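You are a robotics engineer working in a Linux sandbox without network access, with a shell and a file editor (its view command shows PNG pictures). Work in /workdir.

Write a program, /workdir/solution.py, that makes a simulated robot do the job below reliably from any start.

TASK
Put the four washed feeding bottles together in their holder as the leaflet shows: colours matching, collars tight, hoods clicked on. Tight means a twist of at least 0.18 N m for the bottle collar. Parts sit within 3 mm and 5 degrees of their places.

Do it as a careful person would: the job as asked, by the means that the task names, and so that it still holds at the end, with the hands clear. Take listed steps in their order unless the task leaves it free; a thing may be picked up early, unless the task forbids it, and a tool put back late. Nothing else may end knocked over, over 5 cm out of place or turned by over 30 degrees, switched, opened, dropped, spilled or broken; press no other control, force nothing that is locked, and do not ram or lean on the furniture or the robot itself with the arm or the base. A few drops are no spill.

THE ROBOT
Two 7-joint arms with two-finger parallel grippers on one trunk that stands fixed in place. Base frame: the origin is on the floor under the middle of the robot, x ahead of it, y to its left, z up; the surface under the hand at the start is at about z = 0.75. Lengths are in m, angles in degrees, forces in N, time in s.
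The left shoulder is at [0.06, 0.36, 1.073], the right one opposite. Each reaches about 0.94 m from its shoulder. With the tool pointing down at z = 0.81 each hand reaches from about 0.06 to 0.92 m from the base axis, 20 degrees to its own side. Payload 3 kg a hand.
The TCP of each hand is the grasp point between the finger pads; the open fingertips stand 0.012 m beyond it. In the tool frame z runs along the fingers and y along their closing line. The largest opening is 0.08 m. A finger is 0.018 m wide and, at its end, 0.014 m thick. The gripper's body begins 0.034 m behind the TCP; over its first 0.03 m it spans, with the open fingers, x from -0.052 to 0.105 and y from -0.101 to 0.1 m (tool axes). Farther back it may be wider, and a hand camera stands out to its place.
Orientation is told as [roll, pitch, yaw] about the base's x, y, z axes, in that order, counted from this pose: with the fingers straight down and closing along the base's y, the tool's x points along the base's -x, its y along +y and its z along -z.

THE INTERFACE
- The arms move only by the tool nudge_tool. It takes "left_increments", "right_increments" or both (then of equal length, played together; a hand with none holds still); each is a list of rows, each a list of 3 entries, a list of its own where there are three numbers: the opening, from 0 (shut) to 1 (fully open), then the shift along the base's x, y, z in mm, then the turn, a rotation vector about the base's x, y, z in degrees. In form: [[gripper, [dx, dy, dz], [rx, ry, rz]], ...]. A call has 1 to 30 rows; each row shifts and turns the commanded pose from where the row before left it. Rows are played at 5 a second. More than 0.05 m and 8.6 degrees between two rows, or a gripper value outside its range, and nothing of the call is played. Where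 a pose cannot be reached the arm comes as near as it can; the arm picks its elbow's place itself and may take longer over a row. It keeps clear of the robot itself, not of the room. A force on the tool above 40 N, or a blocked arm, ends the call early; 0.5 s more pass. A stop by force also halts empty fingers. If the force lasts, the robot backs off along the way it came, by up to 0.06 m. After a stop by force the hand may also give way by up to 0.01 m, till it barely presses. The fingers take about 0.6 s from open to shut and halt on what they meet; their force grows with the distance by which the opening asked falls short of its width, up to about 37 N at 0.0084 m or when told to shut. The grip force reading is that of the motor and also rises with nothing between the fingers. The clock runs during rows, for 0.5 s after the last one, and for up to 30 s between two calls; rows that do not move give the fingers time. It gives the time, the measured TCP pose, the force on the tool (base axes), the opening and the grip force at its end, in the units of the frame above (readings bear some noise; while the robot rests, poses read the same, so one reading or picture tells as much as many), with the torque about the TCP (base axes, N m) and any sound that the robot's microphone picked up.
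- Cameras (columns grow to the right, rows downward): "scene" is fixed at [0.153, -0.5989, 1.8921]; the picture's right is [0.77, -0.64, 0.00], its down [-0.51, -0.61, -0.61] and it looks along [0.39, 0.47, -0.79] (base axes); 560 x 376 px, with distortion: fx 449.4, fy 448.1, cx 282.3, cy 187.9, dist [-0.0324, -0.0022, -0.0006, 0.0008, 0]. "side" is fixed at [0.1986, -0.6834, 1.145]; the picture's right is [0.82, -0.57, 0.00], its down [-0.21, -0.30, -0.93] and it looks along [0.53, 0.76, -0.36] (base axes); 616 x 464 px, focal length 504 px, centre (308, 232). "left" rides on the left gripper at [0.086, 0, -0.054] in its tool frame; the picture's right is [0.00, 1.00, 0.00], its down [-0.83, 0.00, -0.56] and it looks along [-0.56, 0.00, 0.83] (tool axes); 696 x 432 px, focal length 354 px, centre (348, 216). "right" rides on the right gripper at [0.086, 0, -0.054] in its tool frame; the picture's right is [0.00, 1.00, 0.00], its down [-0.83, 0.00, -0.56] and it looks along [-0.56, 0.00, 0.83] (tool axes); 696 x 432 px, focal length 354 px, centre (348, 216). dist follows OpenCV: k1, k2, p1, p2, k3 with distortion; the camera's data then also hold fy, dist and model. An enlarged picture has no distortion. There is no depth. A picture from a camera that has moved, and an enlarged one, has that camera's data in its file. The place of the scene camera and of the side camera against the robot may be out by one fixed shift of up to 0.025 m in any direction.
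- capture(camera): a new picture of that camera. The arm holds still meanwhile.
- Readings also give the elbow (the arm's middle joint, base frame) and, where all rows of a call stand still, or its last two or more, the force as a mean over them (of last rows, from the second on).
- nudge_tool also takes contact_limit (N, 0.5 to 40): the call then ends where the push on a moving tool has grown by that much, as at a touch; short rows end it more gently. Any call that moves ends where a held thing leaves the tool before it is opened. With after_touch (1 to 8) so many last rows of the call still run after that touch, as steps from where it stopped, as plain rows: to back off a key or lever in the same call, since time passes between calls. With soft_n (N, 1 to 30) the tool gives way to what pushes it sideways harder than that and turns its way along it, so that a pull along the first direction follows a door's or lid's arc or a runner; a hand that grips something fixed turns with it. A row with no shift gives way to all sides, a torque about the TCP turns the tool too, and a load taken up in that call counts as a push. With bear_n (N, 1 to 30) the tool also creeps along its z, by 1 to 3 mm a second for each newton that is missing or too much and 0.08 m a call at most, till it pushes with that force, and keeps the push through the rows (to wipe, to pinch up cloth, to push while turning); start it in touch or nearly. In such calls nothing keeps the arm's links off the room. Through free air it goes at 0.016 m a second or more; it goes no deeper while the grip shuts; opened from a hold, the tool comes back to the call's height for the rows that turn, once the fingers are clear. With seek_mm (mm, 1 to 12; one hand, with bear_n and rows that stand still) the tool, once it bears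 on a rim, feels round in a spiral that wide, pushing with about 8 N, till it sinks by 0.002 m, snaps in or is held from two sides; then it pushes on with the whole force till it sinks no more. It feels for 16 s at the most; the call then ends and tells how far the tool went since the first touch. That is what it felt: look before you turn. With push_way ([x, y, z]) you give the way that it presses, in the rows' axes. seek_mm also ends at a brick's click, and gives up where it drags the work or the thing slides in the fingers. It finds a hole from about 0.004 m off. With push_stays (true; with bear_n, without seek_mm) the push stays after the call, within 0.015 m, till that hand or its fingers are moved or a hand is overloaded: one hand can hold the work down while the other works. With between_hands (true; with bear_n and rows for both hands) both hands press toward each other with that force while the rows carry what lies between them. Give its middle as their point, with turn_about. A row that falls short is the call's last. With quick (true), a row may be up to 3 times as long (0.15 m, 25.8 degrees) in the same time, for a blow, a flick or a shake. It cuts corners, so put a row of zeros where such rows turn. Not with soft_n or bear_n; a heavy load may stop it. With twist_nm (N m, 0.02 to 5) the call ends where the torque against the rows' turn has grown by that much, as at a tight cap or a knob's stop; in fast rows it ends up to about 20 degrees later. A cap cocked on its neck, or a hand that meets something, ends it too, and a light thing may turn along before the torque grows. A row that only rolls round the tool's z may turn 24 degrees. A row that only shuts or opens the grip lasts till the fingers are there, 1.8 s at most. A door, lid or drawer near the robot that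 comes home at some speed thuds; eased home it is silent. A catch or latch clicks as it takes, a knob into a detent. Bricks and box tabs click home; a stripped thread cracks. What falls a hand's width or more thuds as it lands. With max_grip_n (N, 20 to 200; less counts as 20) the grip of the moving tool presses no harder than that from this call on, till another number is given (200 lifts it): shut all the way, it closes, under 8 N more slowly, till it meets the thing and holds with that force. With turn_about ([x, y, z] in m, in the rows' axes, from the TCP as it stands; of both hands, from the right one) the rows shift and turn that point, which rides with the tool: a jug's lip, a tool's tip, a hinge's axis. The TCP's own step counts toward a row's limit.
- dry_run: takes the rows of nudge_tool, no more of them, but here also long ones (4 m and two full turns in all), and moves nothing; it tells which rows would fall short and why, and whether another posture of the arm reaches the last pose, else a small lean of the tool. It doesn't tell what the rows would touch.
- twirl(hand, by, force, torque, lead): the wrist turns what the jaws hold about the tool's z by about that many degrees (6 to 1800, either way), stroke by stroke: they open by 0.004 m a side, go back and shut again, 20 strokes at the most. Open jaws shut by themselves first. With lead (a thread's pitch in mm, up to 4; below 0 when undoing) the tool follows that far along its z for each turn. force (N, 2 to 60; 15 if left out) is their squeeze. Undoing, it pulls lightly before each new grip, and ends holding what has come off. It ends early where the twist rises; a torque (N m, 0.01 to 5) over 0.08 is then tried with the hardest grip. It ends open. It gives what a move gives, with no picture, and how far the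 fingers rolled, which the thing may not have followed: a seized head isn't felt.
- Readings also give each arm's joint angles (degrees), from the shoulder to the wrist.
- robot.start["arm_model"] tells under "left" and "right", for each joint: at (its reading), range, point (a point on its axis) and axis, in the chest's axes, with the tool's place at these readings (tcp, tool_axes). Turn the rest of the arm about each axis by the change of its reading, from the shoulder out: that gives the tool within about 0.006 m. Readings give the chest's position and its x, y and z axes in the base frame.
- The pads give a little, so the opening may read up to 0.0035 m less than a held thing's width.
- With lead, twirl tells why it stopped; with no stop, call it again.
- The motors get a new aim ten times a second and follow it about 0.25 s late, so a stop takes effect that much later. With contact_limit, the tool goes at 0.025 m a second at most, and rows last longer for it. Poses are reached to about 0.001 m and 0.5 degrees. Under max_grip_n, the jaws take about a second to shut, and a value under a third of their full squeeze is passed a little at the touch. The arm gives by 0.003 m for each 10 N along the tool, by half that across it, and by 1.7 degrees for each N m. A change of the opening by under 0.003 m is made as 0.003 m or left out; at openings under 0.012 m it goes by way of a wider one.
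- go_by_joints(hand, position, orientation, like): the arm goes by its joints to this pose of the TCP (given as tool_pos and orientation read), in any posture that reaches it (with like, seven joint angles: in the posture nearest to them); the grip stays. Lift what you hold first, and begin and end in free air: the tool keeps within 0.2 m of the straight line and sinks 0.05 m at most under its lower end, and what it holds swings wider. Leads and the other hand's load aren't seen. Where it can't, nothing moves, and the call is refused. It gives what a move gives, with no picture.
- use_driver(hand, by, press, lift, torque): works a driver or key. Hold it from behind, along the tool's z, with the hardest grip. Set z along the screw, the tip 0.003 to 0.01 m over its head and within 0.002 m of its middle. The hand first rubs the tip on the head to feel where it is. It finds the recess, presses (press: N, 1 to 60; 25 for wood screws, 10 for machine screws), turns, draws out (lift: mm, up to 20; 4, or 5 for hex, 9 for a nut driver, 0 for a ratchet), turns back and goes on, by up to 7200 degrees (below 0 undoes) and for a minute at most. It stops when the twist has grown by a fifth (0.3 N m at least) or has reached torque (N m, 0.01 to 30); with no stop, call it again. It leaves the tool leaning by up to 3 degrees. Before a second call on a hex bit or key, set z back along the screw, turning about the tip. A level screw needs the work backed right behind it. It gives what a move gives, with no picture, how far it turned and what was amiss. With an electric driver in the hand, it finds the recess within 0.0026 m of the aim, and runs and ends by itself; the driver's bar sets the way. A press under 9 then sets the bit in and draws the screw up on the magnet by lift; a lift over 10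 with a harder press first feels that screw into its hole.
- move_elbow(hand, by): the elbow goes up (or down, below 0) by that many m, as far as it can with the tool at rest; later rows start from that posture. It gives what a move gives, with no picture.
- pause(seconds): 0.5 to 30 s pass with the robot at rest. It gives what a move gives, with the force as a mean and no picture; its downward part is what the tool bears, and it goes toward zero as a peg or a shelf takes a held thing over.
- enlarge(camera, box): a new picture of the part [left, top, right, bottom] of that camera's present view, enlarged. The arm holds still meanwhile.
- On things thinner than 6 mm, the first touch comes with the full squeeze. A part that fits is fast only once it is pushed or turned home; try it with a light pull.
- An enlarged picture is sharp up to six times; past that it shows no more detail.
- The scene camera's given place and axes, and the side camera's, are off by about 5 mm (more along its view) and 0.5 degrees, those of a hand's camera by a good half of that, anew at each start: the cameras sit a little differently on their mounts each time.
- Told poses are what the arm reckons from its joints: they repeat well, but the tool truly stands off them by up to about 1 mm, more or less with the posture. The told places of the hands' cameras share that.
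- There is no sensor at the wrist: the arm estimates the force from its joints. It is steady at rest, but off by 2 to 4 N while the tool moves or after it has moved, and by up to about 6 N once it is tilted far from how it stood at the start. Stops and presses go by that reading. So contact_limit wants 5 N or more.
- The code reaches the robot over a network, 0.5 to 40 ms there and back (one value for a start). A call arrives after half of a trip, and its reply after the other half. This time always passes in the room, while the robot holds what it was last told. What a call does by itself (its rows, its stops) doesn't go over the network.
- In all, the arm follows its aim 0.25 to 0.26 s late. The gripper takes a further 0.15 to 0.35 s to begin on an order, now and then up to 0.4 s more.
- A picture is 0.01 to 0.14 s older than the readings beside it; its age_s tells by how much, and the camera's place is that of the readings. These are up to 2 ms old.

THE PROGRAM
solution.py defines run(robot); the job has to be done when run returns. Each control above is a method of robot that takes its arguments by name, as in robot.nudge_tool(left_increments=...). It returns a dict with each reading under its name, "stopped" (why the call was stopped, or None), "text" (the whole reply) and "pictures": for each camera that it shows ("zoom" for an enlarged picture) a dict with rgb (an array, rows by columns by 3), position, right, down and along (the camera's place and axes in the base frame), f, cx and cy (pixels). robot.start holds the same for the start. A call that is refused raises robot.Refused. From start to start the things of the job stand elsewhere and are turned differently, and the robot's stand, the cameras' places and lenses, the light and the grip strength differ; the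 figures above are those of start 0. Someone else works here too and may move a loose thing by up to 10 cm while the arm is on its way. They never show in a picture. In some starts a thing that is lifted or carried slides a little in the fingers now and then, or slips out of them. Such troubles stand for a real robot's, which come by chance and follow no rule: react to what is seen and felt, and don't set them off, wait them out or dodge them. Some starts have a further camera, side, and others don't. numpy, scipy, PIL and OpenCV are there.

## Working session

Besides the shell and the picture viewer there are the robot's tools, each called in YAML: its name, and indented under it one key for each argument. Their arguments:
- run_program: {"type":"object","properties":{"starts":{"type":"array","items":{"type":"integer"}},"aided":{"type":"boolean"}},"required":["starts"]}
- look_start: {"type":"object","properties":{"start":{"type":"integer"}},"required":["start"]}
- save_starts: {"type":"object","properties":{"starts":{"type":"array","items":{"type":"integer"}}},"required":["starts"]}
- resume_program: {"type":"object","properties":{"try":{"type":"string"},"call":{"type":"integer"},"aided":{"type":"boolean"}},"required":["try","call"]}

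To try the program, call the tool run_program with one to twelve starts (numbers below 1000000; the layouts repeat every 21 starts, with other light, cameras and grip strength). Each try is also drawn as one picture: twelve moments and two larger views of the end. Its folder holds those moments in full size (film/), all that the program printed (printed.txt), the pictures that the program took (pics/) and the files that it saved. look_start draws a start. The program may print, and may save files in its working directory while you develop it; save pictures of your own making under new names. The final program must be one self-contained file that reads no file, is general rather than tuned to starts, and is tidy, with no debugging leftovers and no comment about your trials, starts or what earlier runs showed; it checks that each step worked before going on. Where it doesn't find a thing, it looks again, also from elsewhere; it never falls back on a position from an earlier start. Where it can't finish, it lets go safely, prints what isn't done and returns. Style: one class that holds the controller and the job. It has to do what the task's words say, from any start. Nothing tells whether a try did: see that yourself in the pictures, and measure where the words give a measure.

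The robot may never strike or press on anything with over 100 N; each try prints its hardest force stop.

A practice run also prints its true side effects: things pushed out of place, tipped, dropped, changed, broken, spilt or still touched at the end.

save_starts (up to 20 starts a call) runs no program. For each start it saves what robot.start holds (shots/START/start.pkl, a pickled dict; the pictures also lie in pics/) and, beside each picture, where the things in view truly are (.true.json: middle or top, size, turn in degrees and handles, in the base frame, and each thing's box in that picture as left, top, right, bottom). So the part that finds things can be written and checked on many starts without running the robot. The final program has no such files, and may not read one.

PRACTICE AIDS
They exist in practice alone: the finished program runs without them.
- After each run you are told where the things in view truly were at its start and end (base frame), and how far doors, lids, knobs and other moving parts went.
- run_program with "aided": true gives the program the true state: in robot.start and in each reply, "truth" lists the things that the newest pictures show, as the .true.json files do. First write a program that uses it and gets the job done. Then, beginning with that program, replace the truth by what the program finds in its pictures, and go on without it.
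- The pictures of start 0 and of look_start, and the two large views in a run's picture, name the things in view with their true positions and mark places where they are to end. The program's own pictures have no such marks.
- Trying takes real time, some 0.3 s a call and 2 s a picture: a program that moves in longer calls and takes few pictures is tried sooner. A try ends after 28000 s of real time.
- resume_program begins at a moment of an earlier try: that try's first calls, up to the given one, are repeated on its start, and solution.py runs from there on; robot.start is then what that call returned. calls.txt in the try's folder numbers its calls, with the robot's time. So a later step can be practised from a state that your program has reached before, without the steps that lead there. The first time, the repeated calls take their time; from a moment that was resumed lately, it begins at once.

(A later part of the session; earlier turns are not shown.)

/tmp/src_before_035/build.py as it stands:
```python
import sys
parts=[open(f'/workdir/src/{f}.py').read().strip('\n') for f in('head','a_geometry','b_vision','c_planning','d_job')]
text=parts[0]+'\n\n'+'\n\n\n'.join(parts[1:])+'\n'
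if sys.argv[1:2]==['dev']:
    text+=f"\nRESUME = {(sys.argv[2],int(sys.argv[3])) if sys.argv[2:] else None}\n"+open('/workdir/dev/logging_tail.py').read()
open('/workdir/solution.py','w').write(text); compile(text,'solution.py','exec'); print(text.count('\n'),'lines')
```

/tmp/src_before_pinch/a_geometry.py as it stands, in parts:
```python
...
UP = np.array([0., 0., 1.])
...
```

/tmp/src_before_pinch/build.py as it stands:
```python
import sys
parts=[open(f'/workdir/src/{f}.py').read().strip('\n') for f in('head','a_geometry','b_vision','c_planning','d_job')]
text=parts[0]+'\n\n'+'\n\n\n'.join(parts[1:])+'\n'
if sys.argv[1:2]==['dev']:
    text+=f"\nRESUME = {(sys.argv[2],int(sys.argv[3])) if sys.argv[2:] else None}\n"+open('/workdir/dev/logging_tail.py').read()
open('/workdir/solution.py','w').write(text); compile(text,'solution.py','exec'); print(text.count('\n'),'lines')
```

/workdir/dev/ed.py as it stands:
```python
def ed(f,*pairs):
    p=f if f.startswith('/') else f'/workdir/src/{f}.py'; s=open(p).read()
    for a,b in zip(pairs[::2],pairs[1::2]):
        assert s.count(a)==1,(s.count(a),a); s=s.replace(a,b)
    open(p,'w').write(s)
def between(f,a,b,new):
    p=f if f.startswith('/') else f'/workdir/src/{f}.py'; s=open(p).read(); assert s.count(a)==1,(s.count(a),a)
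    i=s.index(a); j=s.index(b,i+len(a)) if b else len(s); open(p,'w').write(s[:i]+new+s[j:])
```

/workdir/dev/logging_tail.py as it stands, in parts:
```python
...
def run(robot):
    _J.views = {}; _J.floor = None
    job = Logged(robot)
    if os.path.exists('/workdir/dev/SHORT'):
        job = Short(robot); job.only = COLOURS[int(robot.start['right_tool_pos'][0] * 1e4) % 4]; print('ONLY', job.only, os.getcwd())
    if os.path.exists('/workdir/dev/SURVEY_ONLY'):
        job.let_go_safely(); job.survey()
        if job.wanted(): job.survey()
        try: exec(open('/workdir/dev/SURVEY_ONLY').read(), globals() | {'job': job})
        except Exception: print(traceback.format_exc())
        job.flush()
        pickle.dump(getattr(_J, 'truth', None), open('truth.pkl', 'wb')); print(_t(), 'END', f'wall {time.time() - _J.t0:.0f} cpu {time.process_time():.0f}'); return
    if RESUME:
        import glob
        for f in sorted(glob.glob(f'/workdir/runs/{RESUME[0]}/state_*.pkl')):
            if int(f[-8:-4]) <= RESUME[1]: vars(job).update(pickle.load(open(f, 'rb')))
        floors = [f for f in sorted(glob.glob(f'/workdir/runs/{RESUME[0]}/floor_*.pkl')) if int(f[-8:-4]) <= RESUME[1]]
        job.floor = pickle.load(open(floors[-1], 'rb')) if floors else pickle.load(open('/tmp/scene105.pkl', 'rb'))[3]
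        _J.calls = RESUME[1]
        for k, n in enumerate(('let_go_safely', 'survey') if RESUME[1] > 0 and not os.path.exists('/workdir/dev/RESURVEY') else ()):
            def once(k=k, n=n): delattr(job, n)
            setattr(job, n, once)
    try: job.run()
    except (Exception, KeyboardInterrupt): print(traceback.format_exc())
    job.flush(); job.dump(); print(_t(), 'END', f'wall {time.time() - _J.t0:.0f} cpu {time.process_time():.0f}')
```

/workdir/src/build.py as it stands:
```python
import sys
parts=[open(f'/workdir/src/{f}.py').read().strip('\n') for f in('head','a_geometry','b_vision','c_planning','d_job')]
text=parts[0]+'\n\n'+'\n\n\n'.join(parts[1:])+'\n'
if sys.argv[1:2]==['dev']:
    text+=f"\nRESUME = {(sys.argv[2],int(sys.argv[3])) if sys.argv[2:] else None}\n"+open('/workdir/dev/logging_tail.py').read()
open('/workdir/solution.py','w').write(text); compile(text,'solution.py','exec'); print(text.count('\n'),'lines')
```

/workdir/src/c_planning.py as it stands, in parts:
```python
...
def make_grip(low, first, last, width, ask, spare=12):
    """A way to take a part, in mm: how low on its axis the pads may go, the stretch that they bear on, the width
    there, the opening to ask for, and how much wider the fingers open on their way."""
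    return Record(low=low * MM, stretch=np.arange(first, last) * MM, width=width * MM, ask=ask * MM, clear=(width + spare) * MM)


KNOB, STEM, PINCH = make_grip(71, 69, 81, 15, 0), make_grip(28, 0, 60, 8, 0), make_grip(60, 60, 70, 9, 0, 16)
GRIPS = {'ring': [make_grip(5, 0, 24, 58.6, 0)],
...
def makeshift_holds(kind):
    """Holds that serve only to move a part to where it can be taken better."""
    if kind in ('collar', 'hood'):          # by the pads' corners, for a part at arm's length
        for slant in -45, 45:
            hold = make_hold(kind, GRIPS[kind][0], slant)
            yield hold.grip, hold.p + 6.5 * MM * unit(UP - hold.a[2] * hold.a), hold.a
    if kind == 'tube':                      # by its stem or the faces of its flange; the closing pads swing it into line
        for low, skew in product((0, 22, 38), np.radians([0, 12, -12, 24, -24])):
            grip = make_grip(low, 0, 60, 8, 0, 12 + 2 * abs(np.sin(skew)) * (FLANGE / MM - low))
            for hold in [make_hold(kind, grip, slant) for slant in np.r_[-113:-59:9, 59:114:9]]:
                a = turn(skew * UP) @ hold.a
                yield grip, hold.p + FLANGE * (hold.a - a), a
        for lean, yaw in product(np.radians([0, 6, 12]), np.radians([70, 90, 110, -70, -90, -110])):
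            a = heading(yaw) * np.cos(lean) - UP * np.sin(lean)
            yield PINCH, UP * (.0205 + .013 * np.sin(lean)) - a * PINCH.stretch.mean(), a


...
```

run_program:
  starts: [6,9,12,109,11]
  aided: true

```text
start 6: the program ran to its end; ended at 368 s after 195 calls; force stops 0; side effects: none; picture: runs/038_start6/film.png
truly, at the start (base frame, m): bottle holder middle [0.582, -0.021, 0.767], turned -70.0 degrees; feeding bottle middle [0.526, 0.368, 0.814], turned 54.0 degrees; vent tube middle [0.451, 0.218, 0.77], turned -136.0 degrees; rubber teat middle [0.415, -0.238, 0.777], turned -90.0 degrees; feeding bottle middle [0.421, 0.321, 0.814], turned -93.0 degrees; vent tube middle [0.55, 0.257, 0.77], turned 97.0 degrees; rubber teat middle [0.534, -0.474, 0.769], turned 115.0 degrees; feeding bottle middle [0.684, 0.382, 0.814], turned -40.0 degrees; vent tube middle [0.544, 0.181, 0.768], turned 179.0 degrees; rubber teat middle [0.415, -0.397, 0.777], turned -85.0 degrees; feeding bottle middle [0.495, 0.293, 0.814], turned -90.0 degrees; vent tube middle [0.706, 0.258, 0.791], turned -64.0 degrees; rubber teat middle [0.687, -0.244, 0.777], turned -1.0 degrees; bottle collar middle [0.676, -0.463, 0.764], turned -93.0 degrees; bottle hood middle [0.655, -0.398, 0.781], turned -90.0 degrees; bottle collar middle [0.709, -0.323, 0.765], turned 24.0 degrees
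truly, at the end (base frame, m): bottle holder middle [0.582, -0.021, 0.767], turned -70.0 degrees; feeding bottle middle [0.526, 0.366, 0.814], turned 54.0 degrees; vent tube middle [0.448, 0.217, 0.77], turned -113.0 degrees; rubber teat middle [0.415, -0.238, 0.777], turned -90.0 degrees; feeding bottle middle [0.421, 0.319, 0.814], turned -92.0 degrees; vent tube middle [0.549, 0.25, 0.77], turned 114.0 degrees; rubber teat middle [0.534, -0.474, 0.769], turned 115.0 degrees; feeding bottle middle [0.684, 0.382, 0.814], turned -39.0 degrees; vent tube middle [0.538, 0.178, 0.767], turned 163.0 degrees; rubber teat middle [0.415, -0.397, 0.777], turned -85.0 degrees; feeding bottle middle [0.496, 0.291, 0.814], turned -90.0 degrees; vent tube middle [0.706, 0.258, 0.791], turned -64.0 degrees; rubber teat middle [0.687, -0.244, 0.777], turned -1.0 degrees; bottle collar middle [0.676, -0.463, 0.764], turned -93.0 degrees; bottle hood middle [0.655, -0.398, 0.781], turned -90.0 degrees; bottle collar middle [0.709, -0.323, 0.765], turned 24.0 degrees
[55 t110] Setback: the left hand missed the white tube
[108 t218] Setback: the left hand missed the white tube
[158 t320] Setback: the right hand missed the white tube

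start 9: the program ran to its end; ended at 381 s after 196 calls; force stops 1, the hardest at 40 N; side effects: none; picture: runs/038_start9/film.png
truly, at the start (base frame, m): bottle holder middle [0.73, -0.022, 0.767], turned -95.0 degrees; feeding bottle middle [0.655, 0.292, 0.814], turned -32.0 degrees; vent tube middle [0.749, 0.22, 0.77], turned 39.0 degrees; rubber teat middle [0.565, -0.238, 0.777], turned -90.0 degrees; feeding bottle middle [0.57, 0.283, 0.814], turned -87.0 degrees; vent tube middle [0.654, 0.197, 0.807], turned -87.0 degrees; rubber teat middle [0.645, -0.238, 0.777], turned -90.0 degrees; feeding bottle middle [0.8, 0.34, 0.814], turned 97.0 degrees; vent tube middle [0.55, 0.345, 0.77], turned -166.0 degrees; rubber teat middle [0.681, -0.472, 0.769], turned -132.0 degrees; feeding bottle middle [0.665, 0.376, 0.814], turned 140.0 degrees; vent tube middle [0.906, 0.188, 0.762], turned 77.0 degrees; rubber teat middle [0.854, -0.242, 0.775], turned 136.0 degrees; bottle collar middle [0.645, -0.315, 0.768], turned -90.0 degrees; bottle hood middle [0.828, -0.442, 0.78], turned -131.0 degrees; bottle collar middle [0.835, -0.308, 0.768], turned 1.0 degrees
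truly, at the end (base frame, m): bottle holder middle [0.73, -0.022, 0.767], turned -95.0 degrees; feeding bottle middle [0.655, 0.292, 0.814], turned -32.0 degrees; vent tube middle [0.757, 0.227, 0.77], turned 19.0 degrees; rubber teat middle [0.565, -0.238, 0.777], turned -90.0 degrees; feeding bottle middle [0.57, 0.283, 0.814], turned -87.0 degrees; vent tube middle [0.654, 0.197, 0.807], turned -87.0 degrees; rubber teat middle [0.645, -0.238, 0.777], turned -90.0 degrees; feeding bottle middle [0.8, 0.34, 0.814], turned 97.0 degrees; vent tube middle [0.542, 0.342, 0.77], turned 175.0 degrees; rubber teat middle [0.681, -0.472, 0.769], turned -132.0 degrees; feeding bottle middle [0.664, 0.376, 0.814], turned 140.0 degrees; vent tube middle [0.55, -0.029, 0.762], turned -32.0 degrees; rubber teat middle [0.854, -0.242, 0.775], turned 136.0 degrees; bottle collar middle [0.645, -0.315, 0.768], turned -90.0 degrees; bottle hood middle [0.828, -0.442, 0.78], turned -131.0 degrees; bottle collar middle [0.835, -0.308, 0.768], turned 1.0 degrees
[56 t110] Setback: the left hand missed the white tube
[106 t212] Setback: the left hand missed the white tube

start 12: the program ran to its end; ended at 373 s after 195 calls; force stops 0; side effects: none; picture: runs/038_start12/film.png
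truly, at the start (base frame, m): bottle holder middle [0.652, 0.082, 0.767], turned -87.0 degrees; feeding bottle middle [0.619, 0.504, 0.814], turned 13.0 degrees; vent tube middle [0.574, 0.417, 0.77], turned -114.0 degrees; rubber teat middle [0.512, -0.141, 0.777], turned -89.0 degrees; feeding bottle middle [0.485, 0.443, 0.814], turned -53.0 degrees; vent tube middle [0.605, 0.344, 0.77], turned -114.0 degrees; rubber teat middle [0.568, -0.143, 0.777], turned -164.0 degrees; feeding bottle middle [0.791, 0.245, 0.806], turned 141.0 degrees; vent tube middle [0.688, 0.308, 0.77], turned 122.0 degrees; rubber teat middle [0.672, -0.14, 0.777], turned -89.0 degrees; feeding bottle middle [0.633, 0.419, 0.814], turned -11.0 degrees; vent tube middle [0.809, 0.497, 0.767], turned -59.0 degrees; rubber teat middle [0.735, -0.115, 0.777], turned 30.0 degrees; bottle collar middle [0.593, -0.217, 0.768], turned -89.0 degrees; bottle hood middle [0.793, -0.336, 0.779], turned 73.0 degrees; bottle collar middle [0.79, -0.245, 0.768], turned -127.0 degrees
truly, at the end (base frame, m): bottle holder middle [0.652, 0.082, 0.767], turned -87.0 degrees; feeding bottle middle [0.619, 0.504, 0.814], turned 13.0 degrees; vent tube middle [0.574, 0.417, 0.77], turned -114.0 degrees; rubber teat middle [0.512, -0.141, 0.777], turned -89.0 degrees; feeding bottle middle [0.485, 0.443, 0.814], turned -53.0 degrees; vent tube middle [0.649, 0.353, 0.77], turned 13.0 degrees; rubber teat middle [0.568, -0.143, 0.777], turned -164.0 degrees; feeding bottle middle [0.791, 0.245, 0.806], turned 141.0 degrees; vent tube middle [0.677, 0.267, 0.766], turned 153.0 degrees; rubber teat middle [0.672, -0.14, 0.777], turned -89.0 degrees; feeding bottle middle [0.633, 0.419, 0.814], turned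 -11.0 degrees; vent tube middle [0.817, 0.491, 0.766], turned -75.0 degrees; rubber teat middle [0.735, -0.115, 0.777], turned 30.0 degrees; bottle collar middle [0.593, -0.217, 0.768], turned -89.0 degrees; bottle hood middle [0.793, -0.336, 0.779], turned 73.0 degrees; bottle collar middle [0.79, -0.245, 0.768], turned -127.0 degrees
[55 t111] Setback: the left hand missed the white tube
[107 t216] Setback: the tube is not in the left hand
[157 t322] Setback: the tube is not in the left hand

start 109: the program ran to its end; ended at 508 s after 272 calls; force stops 0; side effects: none; picture: runs/038_start109/film.png
truly, at the start (base frame, m): bottle holder middle [0.529, 0.026, 0.767], turned -73.0 degrees; feeding bottle middle [0.4, 0.441, 0.814], turned -36.0 degrees; vent tube middle [0.578, 0.336, 0.77], turned -15.0 degrees; rubber teat middle [0.415, -0.188, 0.777], turned -90.0 degrees; feeding bottle middle [0.386, 0.297, 0.814], turned 123.0 degrees; vent tube middle [0.468, 0.4, 0.77], turned 52.0 degrees; rubber teat middle [0.384, -0.424, 0.769], turned 19.0 degrees; feeding bottle middle [0.661, 0.392, 0.814], turned -11.0 degrees; vent tube middle [0.476, 0.3, 0.77], turned 114.0 degrees; rubber teat middle [0.584, -0.417, 0.769], turned -94.0 degrees; feeding bottle middle [0.571, 0.412, 0.814], turned -63.0 degrees; vent tube middle [0.632, 0.204, 0.765], turned -163.0 degrees; rubber teat middle [0.818, -0.352, 0.769], turned -16.0 degrees; bottle collar middle [0.495, -0.265, 0.768], turned -90.0 degrees; bottle hood middle [0.655, -0.348, 0.781], turned -90.0 degrees; bottle collar middle [0.663, -0.197, 0.768], turned -158.0 degrees
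truly, at the end (base frame, m): bottle holder middle [0.588, 0.015, 0.767], turned -76.0 degrees; feeding bottle middle [0.4, 0.441, 0.814], turned -36.0 degrees; vent tube middle [0.386, 0.077, 0.762], turned 176.0 degrees; rubber teat middle [0.415, -0.188, 0.777], turned -90.0 degrees; feeding bottle middle [0.386, 0.297, 0.814], turned 123.0 degrees; vent tube middle [0.427, -0.024, 0.762], turned 171.0 degrees; rubber teat middle [0.384, -0.424, 0.769], turned 19.0 degrees; feeding bottle middle [0.661, 0.392, 0.814], turned -11.0 degrees; vent tube middle [0.479, 0.294, 0.77], turned 133.0 degrees; rubber teat middle [0.584, -0.417, 0.769], turned -94.0 degrees; feeding bottle middle [0.571, 0.412, 0.814], turned -63.0 degrees; vent tube middle [0.659, 0.018, 0.762], turned -168.0 degrees; rubber teat middle [0.818, -0.352, 0.769], turned -16.0 degrees; bottle collar middle [0.495, -0.265, 0.768], turned -90.0 degrees; bottle hood middle [0.655, -0.348, 0.781], turned -90.0 degrees; bottle collar middle [0.663, -0.197, 0.768], turned -158.0 degrees
[176 t340] Setback: the left hand missed the white tube
[234 t455] Setback: the tube is not in the left hand

start 11: the program ran to its end; ended at 475 s after 250 calls; force stops 1, the hardest at 40 N; side effects: none; picture: runs/038_start11/film.png
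truly, at the start (base frame, m): bottle holder middle [0.641, -0.023, 0.767], turned -80.0 degrees; feeding bottle middle [0.63, 0.306, 0.814], turned -92.0 degrees; vent tube middle [0.42, 0.322, 0.765], turned -94.0 degrees; rubber teat middle [0.425, -0.267, 0.775], turned -99.0 degrees; feeding bottle middle [0.552, 0.27, 0.814], turned 91.0 degrees; vent tube middle [0.459, 0.366, 0.768], turned -93.0 degrees; rubber teat middle [0.601, -0.247, 0.777], turned 118.0 degrees; feeding bottle middle [0.747, 0.319, 0.814], turned 133.0 degrees; vent tube middle [0.663, 0.415, 0.766], turned -54.0 degrees; rubber teat middle [0.626, -0.32, 0.777], turned 61.0 degrees; feeding bottle middle [0.538, 0.341, 0.814], turned -86.0 degrees; vent tube middle [0.687, 0.229, 0.77], turned 143.0 degrees; rubber teat middle [0.741, -0.254, 0.777], turned -98.0 degrees; bottle collar middle [0.583, -0.473, 0.764], turned -97.0 degrees; bottle hood middle [0.868, -0.412, 0.773], turned -34.0 degrees; bottle collar middle [0.715, -0.359, 0.768], turned 111.0 degrees
truly, at the end (base frame, m): bottle holder middle [0.641, -0.023, 0.767], turned -80.0 degrees; feeding bottle middle [0.631, 0.306, 0.814], turned -92.0 degrees; vent tube middle [0.502, 0.066, 0.762], turned -127.0 degrees; rubber teat middle [0.425, -0.267, 0.775], turned -99.0 degrees; feeding bottle middle [0.552, 0.27, 0.814], turned 91.0 degrees; vent tube middle [0.503, -0.02, 0.762], turned -62.0 degrees; rubber teat middle [0.601, -0.247, 0.777], turned 118.0 degrees; feeding bottle middle [0.747, 0.319, 0.814], turned 133.0 degrees; vent tube middle [0.658, 0.407, 0.77], turned -49.0 degrees; rubber teat middle [0.626, -0.32, 0.777], turned 61.0 degrees; feeding bottle middle [0.54, 0.341, 0.814], turned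 -86.0 degrees; vent tube middle [0.686, 0.23, 0.77], turned 143.0 degrees; rubber teat middle [0.741, -0.254, 0.777], turned -98.0 degrees; bottle collar middle [0.583, -0.473, 0.764], turned -97.0 degrees; bottle hood middle [0.868, -0.412, 0.773], turned -34.0 degrees; bottle collar middle [0.715, -0.359, 0.768], turned 111.0 degrees
[103 t193] Setback: the left hand missed the white tube
[156 t302] Setback: the left hand missed the white tube
```

```bash
cd /workdir; for s in 6 9 12 109 11; do echo == $s; grep -v "weak\|posture\|SURVEY" runs/038_start$s/log.txt | cut -c1-210; done
```

```text
== 6
[40 t52] TRIAL 0 pinch 9.216175076625607
[40 t52]  take left tube/white [479.8 191.2 762.1] t78 q0.70 slant -58 w0.009000000000000001 MAKESHIFT [-0.33  0.92 -0.21] low 0.06
[51 t102]    down [ 0.1  0.3 -0.1] F [-1.1, 0.1, 3.4] tilt 1
[55 t110]    seen tube/white [480.8 191.4 761.2] t77 q0.81 moved [ 0.6 -0.4 -0. ]  ERR [3.4 1.5 0.4] tilt 78 tool [1.0, 0.2, 67.2] w 0.0801 0.1
Setback: the left hand missed the white tube
[92 t157] TRIAL 1 pinch 6.762594902486123
[92 t157]  take left tube/white [545.1 141.6 756.8] t73 q0.64 slant -58 w0.009000000000000001 MAKESHIFT [-0.33 -0.92 -0.21] low 0.06
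[104 t211]    down [-0.1  0.4  0.3] F [-1.9, -0.7, 2.4] tilt 6
[108 t218]    seen tube/white [546.  141.5 756.7] t73 q0.77 moved [ 0.8 -0.1  0. ]  ERR [8.1 2.7 1.5] tilt 73 tool [-5.8, 1.9, 158.9] w 0.0801 0.0
Setback: the left hand missed the white tube
[145 t270] TRIAL 2 pinch 11.02350835254834
[145 t270]  take right tube/white [511.2 252.3 762.2] t78 q0.61 slant 58 w0.009000000000000001 MAKESHIFT [ 0.33 -0.92 -0.21] low 0.06
[154 t313]    down [-0.3 -0.9 -0.9] F [-0.4, -0.2, 0.8] tilt 4
[158 t320]    seen tube/white [511.5 251.2 761.9] t78 q0.68 moved [ 0.3 -1.5  0.1]  ERR [2.1 7.5 0.6] tilt 78 tool [-1.8, -3.9, 119.7] w 0.0798 0.0
Setback: the right hand missed the white tube
[195 t368] END wall 765 cpu 182
== 9
[40 t52] TRIAL 0 pinch 6.677579130765375
[40 t52]  take left tube/white [559.9 306.4 762. ] t78 q0.57 slant 58 w0.009000000000000001 MAKESHIFT [ 0.33  0.92 -0.21] low 0.06
[51 t103]    down [ 0.   0.1 -0.2] F [0.0, 1.2, 1.0] tilt 19
[52 t104]    stop stopped in row 1 (left hand): the force on the tool passed its limit at 40 N (the readings are from after the stop) None [0.5362, 0.3659, 0.7999] F [-0.9, 1.2, -0.2] w 0.002
[56 t110]    seen tube/white [558.6 305.9 762.4] t78 q0.61 moved [-1.5 -0.5  0. ]  ERR [6.8 2.8 0.7] tilt 78 tool [7.4, -18.4, -11.0] w 0.0799 0.0
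Setback: the left hand missed the white tube
[93 t162] TRIAL 1 pinch 7.473293339421199
[93 t162]  take left tube/white [724.7 251.5 763. ] t78 q0.45 slant 73 w0.009000000000000001 MAKESHIFT [ 0.34  0.93 -0.1 ] low 0.06
[102 t205]    down [0.3 0.4 0.1] F [-0.1, -1.5, 1.1] tilt 13
[106 t212]    seen tube/white [727.3 253.  763.3] t78 q0.61 moved [2.7 1.6 0. ]  ERR [-4.3 -5.   1.9] tilt 78 tool [10.1, -8.9, -163.5] w 0.0799 0.2
Setback: the left hand missed the white tube
[144 t264] TRIAL 2 pinch 8.31176304447894
[144 t264]  take left tube/white [886.  223.  755.3] t79 q0.48 slant 90 w0.009000000000000001 MAKESHIFT [0.34 0.94 0.  ] low 0.06
[155 t308]    down [-0.6 -0.  -0. ] F [0.3, 1.9, 0.0] tilt 31
[156 t310]    seen tube/white [886.8 222.9 754.3] t78 q0.54 moved [0.8 0.1 0. ]  ERR [-5.1 -3.2 -3. ] tilt 87 tool [2.4, 30.6, -164.8] w 0.0082 30.7
[159 t312]    held d[ 0.8 -0.3  0.2] da[-0.1  0.   0.1] q0.68 w0.0082 f31.4  ERR [1.7 1.2 1.6] tilt 87
[159 t312]  set down tube/white [549.3 -71.4 753.9] t78 q0.00
[164 t321]    held d[-2.2  0.   0.5] da[-0.5 -0.   0.3] q0.66 w0.0078 f30.4  ERR [ 0.  0. -0.] tilt 77
[166 t324]    down [ 0.2 -0.1 -0.3] F [0.3, 0.7, 0.5] tilt 11
[169 t329] TRIAL 2 knob 1.4468524732535994
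[169 t329]  take right tube/white [549.3 -71.4 753.9] t78 q0.00 slant -75 w0.015
[180 t360]    down [-0.5 -0.3  0.6] F [1.3, 1.4, 0.7] tilt 4
[183 t364]    seen tube/white [549.2 -77.5 754.2] t79 q0.66 moved [ 0.4 -6.  -0.1]  ERR [-0.2 -0.3  0.4] tilt 79 tool [-0.4, 3.6, 89.2] w 0.0136 31.2
[186 t367]    held d[0.7 0.1 0.4] da[-0.   0.5  0.1] q0.82 w0.0136 f31.0  ERR [-0.7 -0.5 -1.1] tilt 79
[186 t367]  set down tube/white [588.5 -22.4 753.9] t78 q0.00
[191 t373]    held d[-0.5  0.2  0.4] da[-0.  -0.1  0. ] q0.70 w0.0136 f31.1  ERR [-0.6 -0.6 -1.1] tilt 78
[193 t377]    down [ 0.3  0.6 -0.3] F [3.5, 1.0, 1.4] tilt 20
[196 t381] END wall 738 cpu 168
== 12
[40 t53] TRIAL 0 pinch 6.1296936107216125
[40 t53]  take left tube/white [843.  514.5 754. ] t71 q0.64 slant 58 w0.009000000000000001 MAKESHIFT [ 0.33  0.92 -0.21] low 0.06
[51 t105]    down [0.3 0.4 0.4] F [1.2, -1.4, 0.4] tilt 8
[55 t111]    seen tube/white [842.8 514.6 753.6] t70 q0.75 moved [ 0.2 -0.2  0.1]  ERR [-7.   3.1  1.4] tilt 72 tool [7.2, 2.6, 102.1] w 0.0798 0.1
Setback: the left hand missed the white tube
[92 t162] TRIAL 1 pinch inf
[92 t162] TRIAL 1 knob inf
[92 t162] TRIAL 1 pinch inf
[92 t162] TRIAL 2 pinch 8.322355130387132
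[92 t162]  take left tube/white [642.8 327.4 761.9] t78 q0.61 slant 58 w0.009000000000000001 MAKESHIFT [ 0.33 -0.92 -0.21] low 0.06
[103 t212]    down [-0.9 -0.4  0.3] F [1.4, -1.5, -0.3] tilt 0
[104 t214]    seen tube/white [642.3 327.9 762.2] t78 q0.66 moved [-0.6  0.6  0.1]  ERR [ 0.1 -8.8  0.5] tilt 78 tool [0.3, -0.1, -92.2] w 0.0055 28.6
[107 t216]    lost tube/None [646.5 351.6 842.5] t89 q0.37 0.0018 29.1
Setback: the tube is not in the left hand
[144 t268] TRIAL 3 pinch 7.614990899180443
[144 t268]  take left tube/white [654.6 284.9 762.8] t78 q0.45 slant -73 w0.009000000000000001 MAKESHIFT [-0.34  0.93 -0.1 ] low 0.06
[153 t313]    down [-0.1 -0.6  0.3] F [0.9, -1.9, -1.5] tilt 17
[154 t319]    seen tube/white [653.7 284.3 762.4] t78 q0.58 moved [-1.  -0.7 -0. ]  ERR [-2.2  1.2  2.1] tilt 74 tool [11.9, 12.6, -34.1] w 0.0055 28.9
[157 t322]    lost tube/None [669.4 267.7 832.1] t78 q0.11 0.0018 28.7
Setback: the tube is not in the left hand
[195 t373] END wall 777 cpu 190
== 109
[39 t51] TRIAL 0 pinch 7.120691972687038
[39 t51]  take left tube/white [437.5 425.4 763.2] t78 q0.71 slant -90 w0.009000000000000001 MAKESHIFT [-0.34 -0.94 -0.  ] low 0.06
[51 t103]    down [ 0.3 -0.4  0.1] F [-1.7, -1.0, -1.0] tilt 23
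[52 t104]    seen tube/white [438.1 425.9 762.6] t77 q0.64 moved [ 0.3  0.4 -0. ]  ERR [ 1.5 -1.8  0.6] tilt 76 tool [-19.1, 13.6, 27.1] w 0.0085 31.0
[55 t106]    held d[10.   0.1  0.7] da[ 1.3  0.  -1. ] q0.64 w0.0078 f31.3  ERR [-0.2  0.7  2.7] tilt 70
[55 t106]  set down tube/white [423.6 -63.2 753.9] t78 q0.00
[61 t119]    held d[ 2.  -1.7  1.5] da[ 0.3  0.  -0.7] q0.73 w0.0078 f30.7  ERR [2.2 0.6 2.6] tilt 77
[63 t122]    stop stopped in row 8 (left hand): the force on the tool changed by as much as was asked None [0.4208, -0.0044, 0.7902] F [0.0, 1.3, -0.1] w 0.0078
[63 t122]    down [-0.1 -0.   1.7] F [0.0, 1.3, -0.1] tilt 10
[66 t128] TRIAL 0 knob 1.5548099502789916
[66 t128]  take left tube/white [423.6 -63.2 753.9] t78 q0.00 slant 75 w0.015
[75 t151]    down [0.  0.1 0.4] F [0.9, 0.7, 0.2] tilt 5
[78 t155]    seen tube/white [420.2 -67.  754.1] t78 q0.61 moved [-3.9 -3.8  0.2]  ERR [ 0.1 -0.2  0.6] tilt 79 tool [-3.5, -2.5, -96.1] w 0.0129 30.8
[81 t157]    held d[ 0.6 -0.   0.3] da[-0. -0. -0.] q0.68 w0.0129 f31.7  ERR [0.2 0.3 0.2] tilt 79
[81 t157]  set down tube/white [468.9 -19.6 753.9] t78 q0.00
[86 t164]    held d[-0.6  0.2 -1.4] da[-0.  -0.7 -0. ] q0.61 w0.0129 f31.1  ERR [ 0.2 -0.1  1. ] tilt 79
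[88 t167]    stop stopped in row 8 (left hand): the force on the tool changed by as much as was asked None [0.3908, -0.0272, 0.772] F [-0.7, -0.6, 1.1] w 0.0129
[88 t167]    down [0.4 0.1 0.4] F [-0.7, -0.6, 1.1] tilt 4
[91 t172] TRIAL 0 pinch 6.044231426711741
[91 t172]  take left tube/white [468.9 -19.6 753.9] t78 q0.00 slant 73 w0.009000000000000001 MAKESHIFT [ 0.34 -0.93 -0.1 ] low 0.06
[100 t195]    down [ 0.2 -0.6  0.4] F [-0.9, -0.1, -0.9] tilt 6
[101 t196]    seen tube/white [469.1 -17.9 754.1] t78 q0.63 moved [0.1 2.7 0.1]  ERR [ 3.1 -6.7  0.6] tilt 79 tool [-5.4, 1.9, -66.3] w 0.0076 30.4
[104 t199]    held d[0. 0. 0.] da[0. 0. 0.] q0.18 w0.0076 f30.9  ERR [0.8 1.  2.7] tilt 79
[104 t199]  set down tube/white [423.6 -63.2 753.9] t78 q0.00
[109 t206]    held d[0. 0. 0.] da[0. 0. 0.] q0.17 w0.0076 f30.8  ERR [ 1.3 -1.7  2.9] tilt 73
[111 t209]    down [-0.3 -0.   1.3] F [-0.2, 2.1, 3.0] tilt 13
[114 t214] TRIAL 1 pinch inf
[114 t214] TRIAL 1 knob 2.7949929335375794
[114 t214]  take left tube/white [588.9 375.4 763.8] t79 q0.64 slant 90 w0.015
[124 t245]    down [-0.4 -0.7 -0.7] F [1.3, -1.1, -0.1] tilt 17
[127 t250]    seen tube/white [589.8 379.7 763.1] t77 q0.62 moved [1.  4.5 0.1]  ERR [0.8 1.  2. ] tilt 78 tool [-11.7, 12.2, 75.5] w 0.0129 31.2
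[130 t252]    held d[ 0.1 -0.2  0.3] da[ 0.  -0.1  0. ] q0.46 w0.0129 f30.4  ERR [0.3 0.8 1. ] tilt 78
[130 t252]  set down tube/white [428.4  84.1 753.9] t78 q0.00
[135 t258]    held d[0.2 0.3 0.4] da[-0.  -0.2 -0. ] q0.51 w0.0129 f31.0  ERR [ 0.5 -0.3  0.5] tilt 79
[137 t262]    stop stopped in row 9 (left hand): the force on the tool changed by as much as was asked None [0.3532, 0.0695, 0.7718] F [-0.5, 0.9, 0.2] w 0.0129
[137 t262]    down [-0.  -0.1  0.7] F [-0.5, 0.9, 0.2] tilt 12
[140 t267] TRIAL 1 pinch 5.850264443507229
[140 t267]  take left tube/white [428.4  84.1 753.9] t78 q0.00 slant 90 w0.009000000000000001 MAKESHIFT [ 0.34 -0.94 -0.  ] low 0.06
[149 t290]    down [-0.4 -0.1  0.6] F [0.5, -0.1, 1.1] tilt 13
[150 t292]    seen tube/white [428.6  85.7 754.1] t78 q0.62 moved [0.2 2.1 0.1]  ERR [ 2.1 -4.4  0.6] tilt 78 tool [-9.8, 7.6, -61.4] w 0.0078 31.3
[153 t294]    held d[-2.1  0.3  0.2] da[ 0.8  0.  -0.6] q0.55 w0.0078 f31.8  ERR [0.4 1.1 1.9] tilt 78
[153 t294]  set down tube/white [387.3  36.5 753.9] t78 q0.00
[158 t301]    held d[0. 0. 0.] da[0. 0. 0.] q0.14 w0.0078 f30.4  ERR [ 1.3 -1.7  1.2] tilt 76
[160 t304]    down [ 0.6 -0.5  1.2] F [1.3, -0.2, 1.7] tilt 12
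[163 t309] TRIAL 2 pinch 9.135576385671808
[163 t309]  take left tube/white [440.  283.9 763.8] t79 q0.62 slant -58 w0.009000000000000001 MAKESHIFT [-0.33  0.92 -0.21] low 0.06
[172 t334]    down [ 0.5 -0.3  0.4] F [0.8, 0.1, -0.5] tilt 7
[176 t340]    seen tube/white [439.6 284.5 763. ] t77 q0.73 moved [-0.7  0.6  0.1]  ERR [-3.1  7.2  2. ] tilt 78 tool [3.3, 6.7, -43.4] w 0.0798 0.1
Setback: the left hand missed the white tube
[214 t390] TRIAL 3 pinch 6.021561553420392
[214 t390]  take left tube/white [618.7 243.2 763.5] t86 q0.54 slant 73 w0.009000000000000001 MAKESHIFT [ 0.34  0.93 -0.1 ] low 0.06
[225 t443]    down [-0.3 -0.5 -0.4] F [2.2, 0.4, -0.4] tilt 12
[226 t445]    seen tube/white [618.8 242.9 762.2] t84 q0.71 moved [0.5 0.  0.1]  ERR [-4.  -0.3 -2.7] tilt 92 tool [-4.2, 11.1, -178.7] w 0.0078 30.9
[229 t447]    held d[-1.8 -0.9  0.2] da[-0.3  0.   0.6] q0.44 w0.0078 f30.9  ERR [0.6 1.5 1. ] tilt 92
[229 t447]  set down tube/white [697.2  26.2 753.9] t78 q0.00
[232 t455]    stop stopped in row 1 (left hand): the held thing left the tool None [0.6817, 0.0847, 0.8184] F [0.3, 0.5, -0.7] w 0.0
[234 t455]    lost tube/None [697.9  28.1 784.6] t78 q0.05 0.0 24.6
Setback: the tube is not in the left hand
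[272 t508] END wall 929 cpu 199
== 11
[39 t50] TRIAL 0 pinch 6.732960841827891
[39 t50]  take left tube/white [500.6 366.4 764.4] t81 q0.66 slant 90 w0.009000000000000001 MAKESHIFT [ 0.34 -0.94 -0.  ] low 0.06
[50 t100]    down [ 0.5  0.3 -0.5] F [3.7, -0.6, 1.2] tilt 12
[51 t101]    seen tube/white [499.8 367.8 764.2] t81 q0.61 moved [-0.8  1.3  0.1]  ERR [ 1.3 -1.2  1.6] tilt 79 tool [-11.0, -4.8, -71.0] w 0.0085 32.9
[54 t103]    held d[-3.6  0.3  1.2] da[ 0.6  0.  -0.8] q0.54 w0.0077 f33.1  ERR [0.5 1.5 1.4] tilt 76
[54 t103]  set down tube/white [499.9 -72.5 753.9] t78 q0.00
[59 t111]    held d[ 1.2 -1.5  0.3] da[ 0.8 -0.   0. ] q0.47 w0.0077 f32.6  ERR [3.  0.2 2.2] tilt 76
[61 t115]    stop stopped in row 8 (left hand): the force on the tool changed by as much as was asked None [0.5083, -0.0154, 0.7889] F [1.9, -0.5, 1.4] w 0.0079
[61 t115]    down [ 0.8 -0.6  1.1] F [1.9, -0.5, 1.4] tilt 11
[64 t119] TRIAL 0 knob 1.6163390708333325
[64 t119]  take left tube/white [499.9 -72.5 753.9] t78 q0.00 slant 75 w0.015
[73 t141]    down [ 0.2  0.2 -0.1] F [1.8, -0.9, -1.0] tilt 3
[76 t146]    seen tube/white [496.6 -77.5 753.9] t78 q0.54 moved [-3.1 -5.1  0.1]  ERR [-1.  -0.5  0.5] tilt 79 tool [0.0, -3.0, -93.6] w 0.013 33.0
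[79 t148]    held d[-0.2  0.1 -0.3] da[-0.  -0.6 -0.1] q0.58 w0.013 f32.8  ERR [-0.9  0.1  0.3] tilt 79
[79 t148]  set down tube/white [541.6 -25.5 753.9] t78 q0.00
[84 t154]    held d[-1.1  0.  -1.2] da[ 0.  -0.6  0. ] q0.45 w0.013 f32.7  ERR [ 1.5 -0.4  1. ] tilt 79
[86 t158]    down [-0.2 -0.2  0.3] F [2.2, -1.0, 3.4] tilt 4
[89 t163] TRIAL 0 pinch 5.803394418617211
[89 t163]  take left tube/white [541.6 -25.5 753.9] t78 q0.00 slant 58 w0.009000000000000001 MAKESHIFT [ 0.33 -0.92 -0.21] low 0.06
[98 t186]    down [ 0.3  0.4 -0.9] F [2.6, 1.7, 0.1] tilt 0
[99 t187]    stop stopped in row 1 (left hand): the force on the tool passed its limit at 40 N (the readings are from after the stop) None [0.4794, -0.0352, 0.7938] F [0.1, -1.6, 4.1] w 0.0018
[103 t193]    seen tube/white [540.5 -23.9 754. ] t78 q0.55 moved [-1.2  1.9  0.1]  ERR [ -2.  -10.5   0.5] tilt 78 tool [0.2, 0.3, -60.7] w 0.0797 0.1
Setback: the left hand missed the white tube
[141 t244] TRIAL 1 pinch 5.75260569657832
[141 t244]  take left tube/white [628.4 431.1 754.2] t71 q0.66 slant 58 w0.009000000000000001 MAKESHIFT [ 0.33 -0.92 -0.21] low 0.06
[152 t295]    down [-0.4  0.5  0.3] F [1.9, -1.9, 0.6] tilt 10
[156 t302]    seen tube/white [628.7 431.1 753.8] t71 q0.69 moved [ 0.  -0.1  0.1]  ERR [ 6.4  9.3 -2.6] tilt 78 tool [-4.9, 9.5, 85.1] w 0.0799 0.1
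Setback: the left hand missed the white tube
[193 t352] TRIAL 2 pinch 6.980431984435297
[193 t352]  take left tube/white [461.8 322.7 763.4] t85 q0.63 slant 90 w0.009000000000000001 MAKESHIFT [ 0. -1. -0.] low 0.06
[206 t405]    down [-0.1 -0.2 -0.1] F [-1.4, 0.2, -0.3] tilt 28
[207 t406]    seen tube/white [462.  321.7 763.4] t85 q0.54 moved [ 0.1 -0.9  0.1]  ERR [0.1 0.5 1.8] tilt 85 tool [-5.5, 27.7, -93.9] w 0.0079 32.8
[210 t409]    held d[0.1 0.3 0.4] da[ 0.2 -0.  -0.3] q0.61 w0.0079 f32.6  ERR [0.7 0.8 1.4] tilt 85
[210 t409]  set down tube/white [535.6  45.3 753.9] t78 q0.00
[215 t414]    held d[ 0.2 -0.6  0.4] da[ 0.5 -0.   0.1] q0.61 w0.0079 f33.2  ERR [1.  0.8 0.9] tilt 77
[217 t418]    down [ 0.8 -0.3  0.3] F [-1.1, 0.4, 2.3] tilt 12
[220 t423] TRIAL 2 knob 1.9018008001876772
[220 t423]  take right tube/white [535.6  45.3 753.9] t78 q0.00 slant 105 w0.015
[232 t453]    down [1.2 0.4 0.6] F [-1.1, 0.9, 1.3] tilt 27
[235 t458]    seen tube/white [538.9  41.8 754. ] t78 q0.61 moved [ 3.1 -3.9  0.1]  ERR [0.3 0.6 0.5] tilt 78 tool [0.4, 27.2, -32.9] w 0.013 33.1
[238 t460]    held d[-0. -0. -1.] da[-0.  -0.6  0. ] q0.55 w0.013 f33.1  ERR [-0.1  0.7  0.9] tilt 78
[238 t460]  set down tube/white [535.6  45.3 753.9] t78 q0.00
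[245 t466]    held d[0.2 0.1 0.4] da[ 0.  0. -0.] q0.44 w0.013 f33.0  ERR [0.  0.3 1.2] tilt 78
[247 t470]    down [-0.2 -0.   0.8] F [-0.4, 1.3, 1.3] tilt 28
[250 t475] TRIAL 3 pinch inf
[250 t475] TRIAL 3 knob inf
[250 t475] END wall 783 cpu 181
```

```bash
cd /workdir && ./py - <<'EOF'
exec(open('/workdir/dev/ed.py').read())
ed('c_planning','make_grip(60, 60, 70, 9, 0, 16)','make_grip(60, 60, 70, 9, 0, 13)','UP * (.0205 + .013 * np.sin(lean)) - a *','.0195 * UP - a *')
ed('/workdir/dev/SURVEY_ONLY','(PINCH,KNOB,PINCH)[:2+(n<2)]','(PINCH,PINCH,PINCH)[:2+(n<2)]','rs.random()*3 if','rs.random()*3+2*h.a[2] if')
EOF
python3 src/build.py dev
```

```text
2024 lines
```

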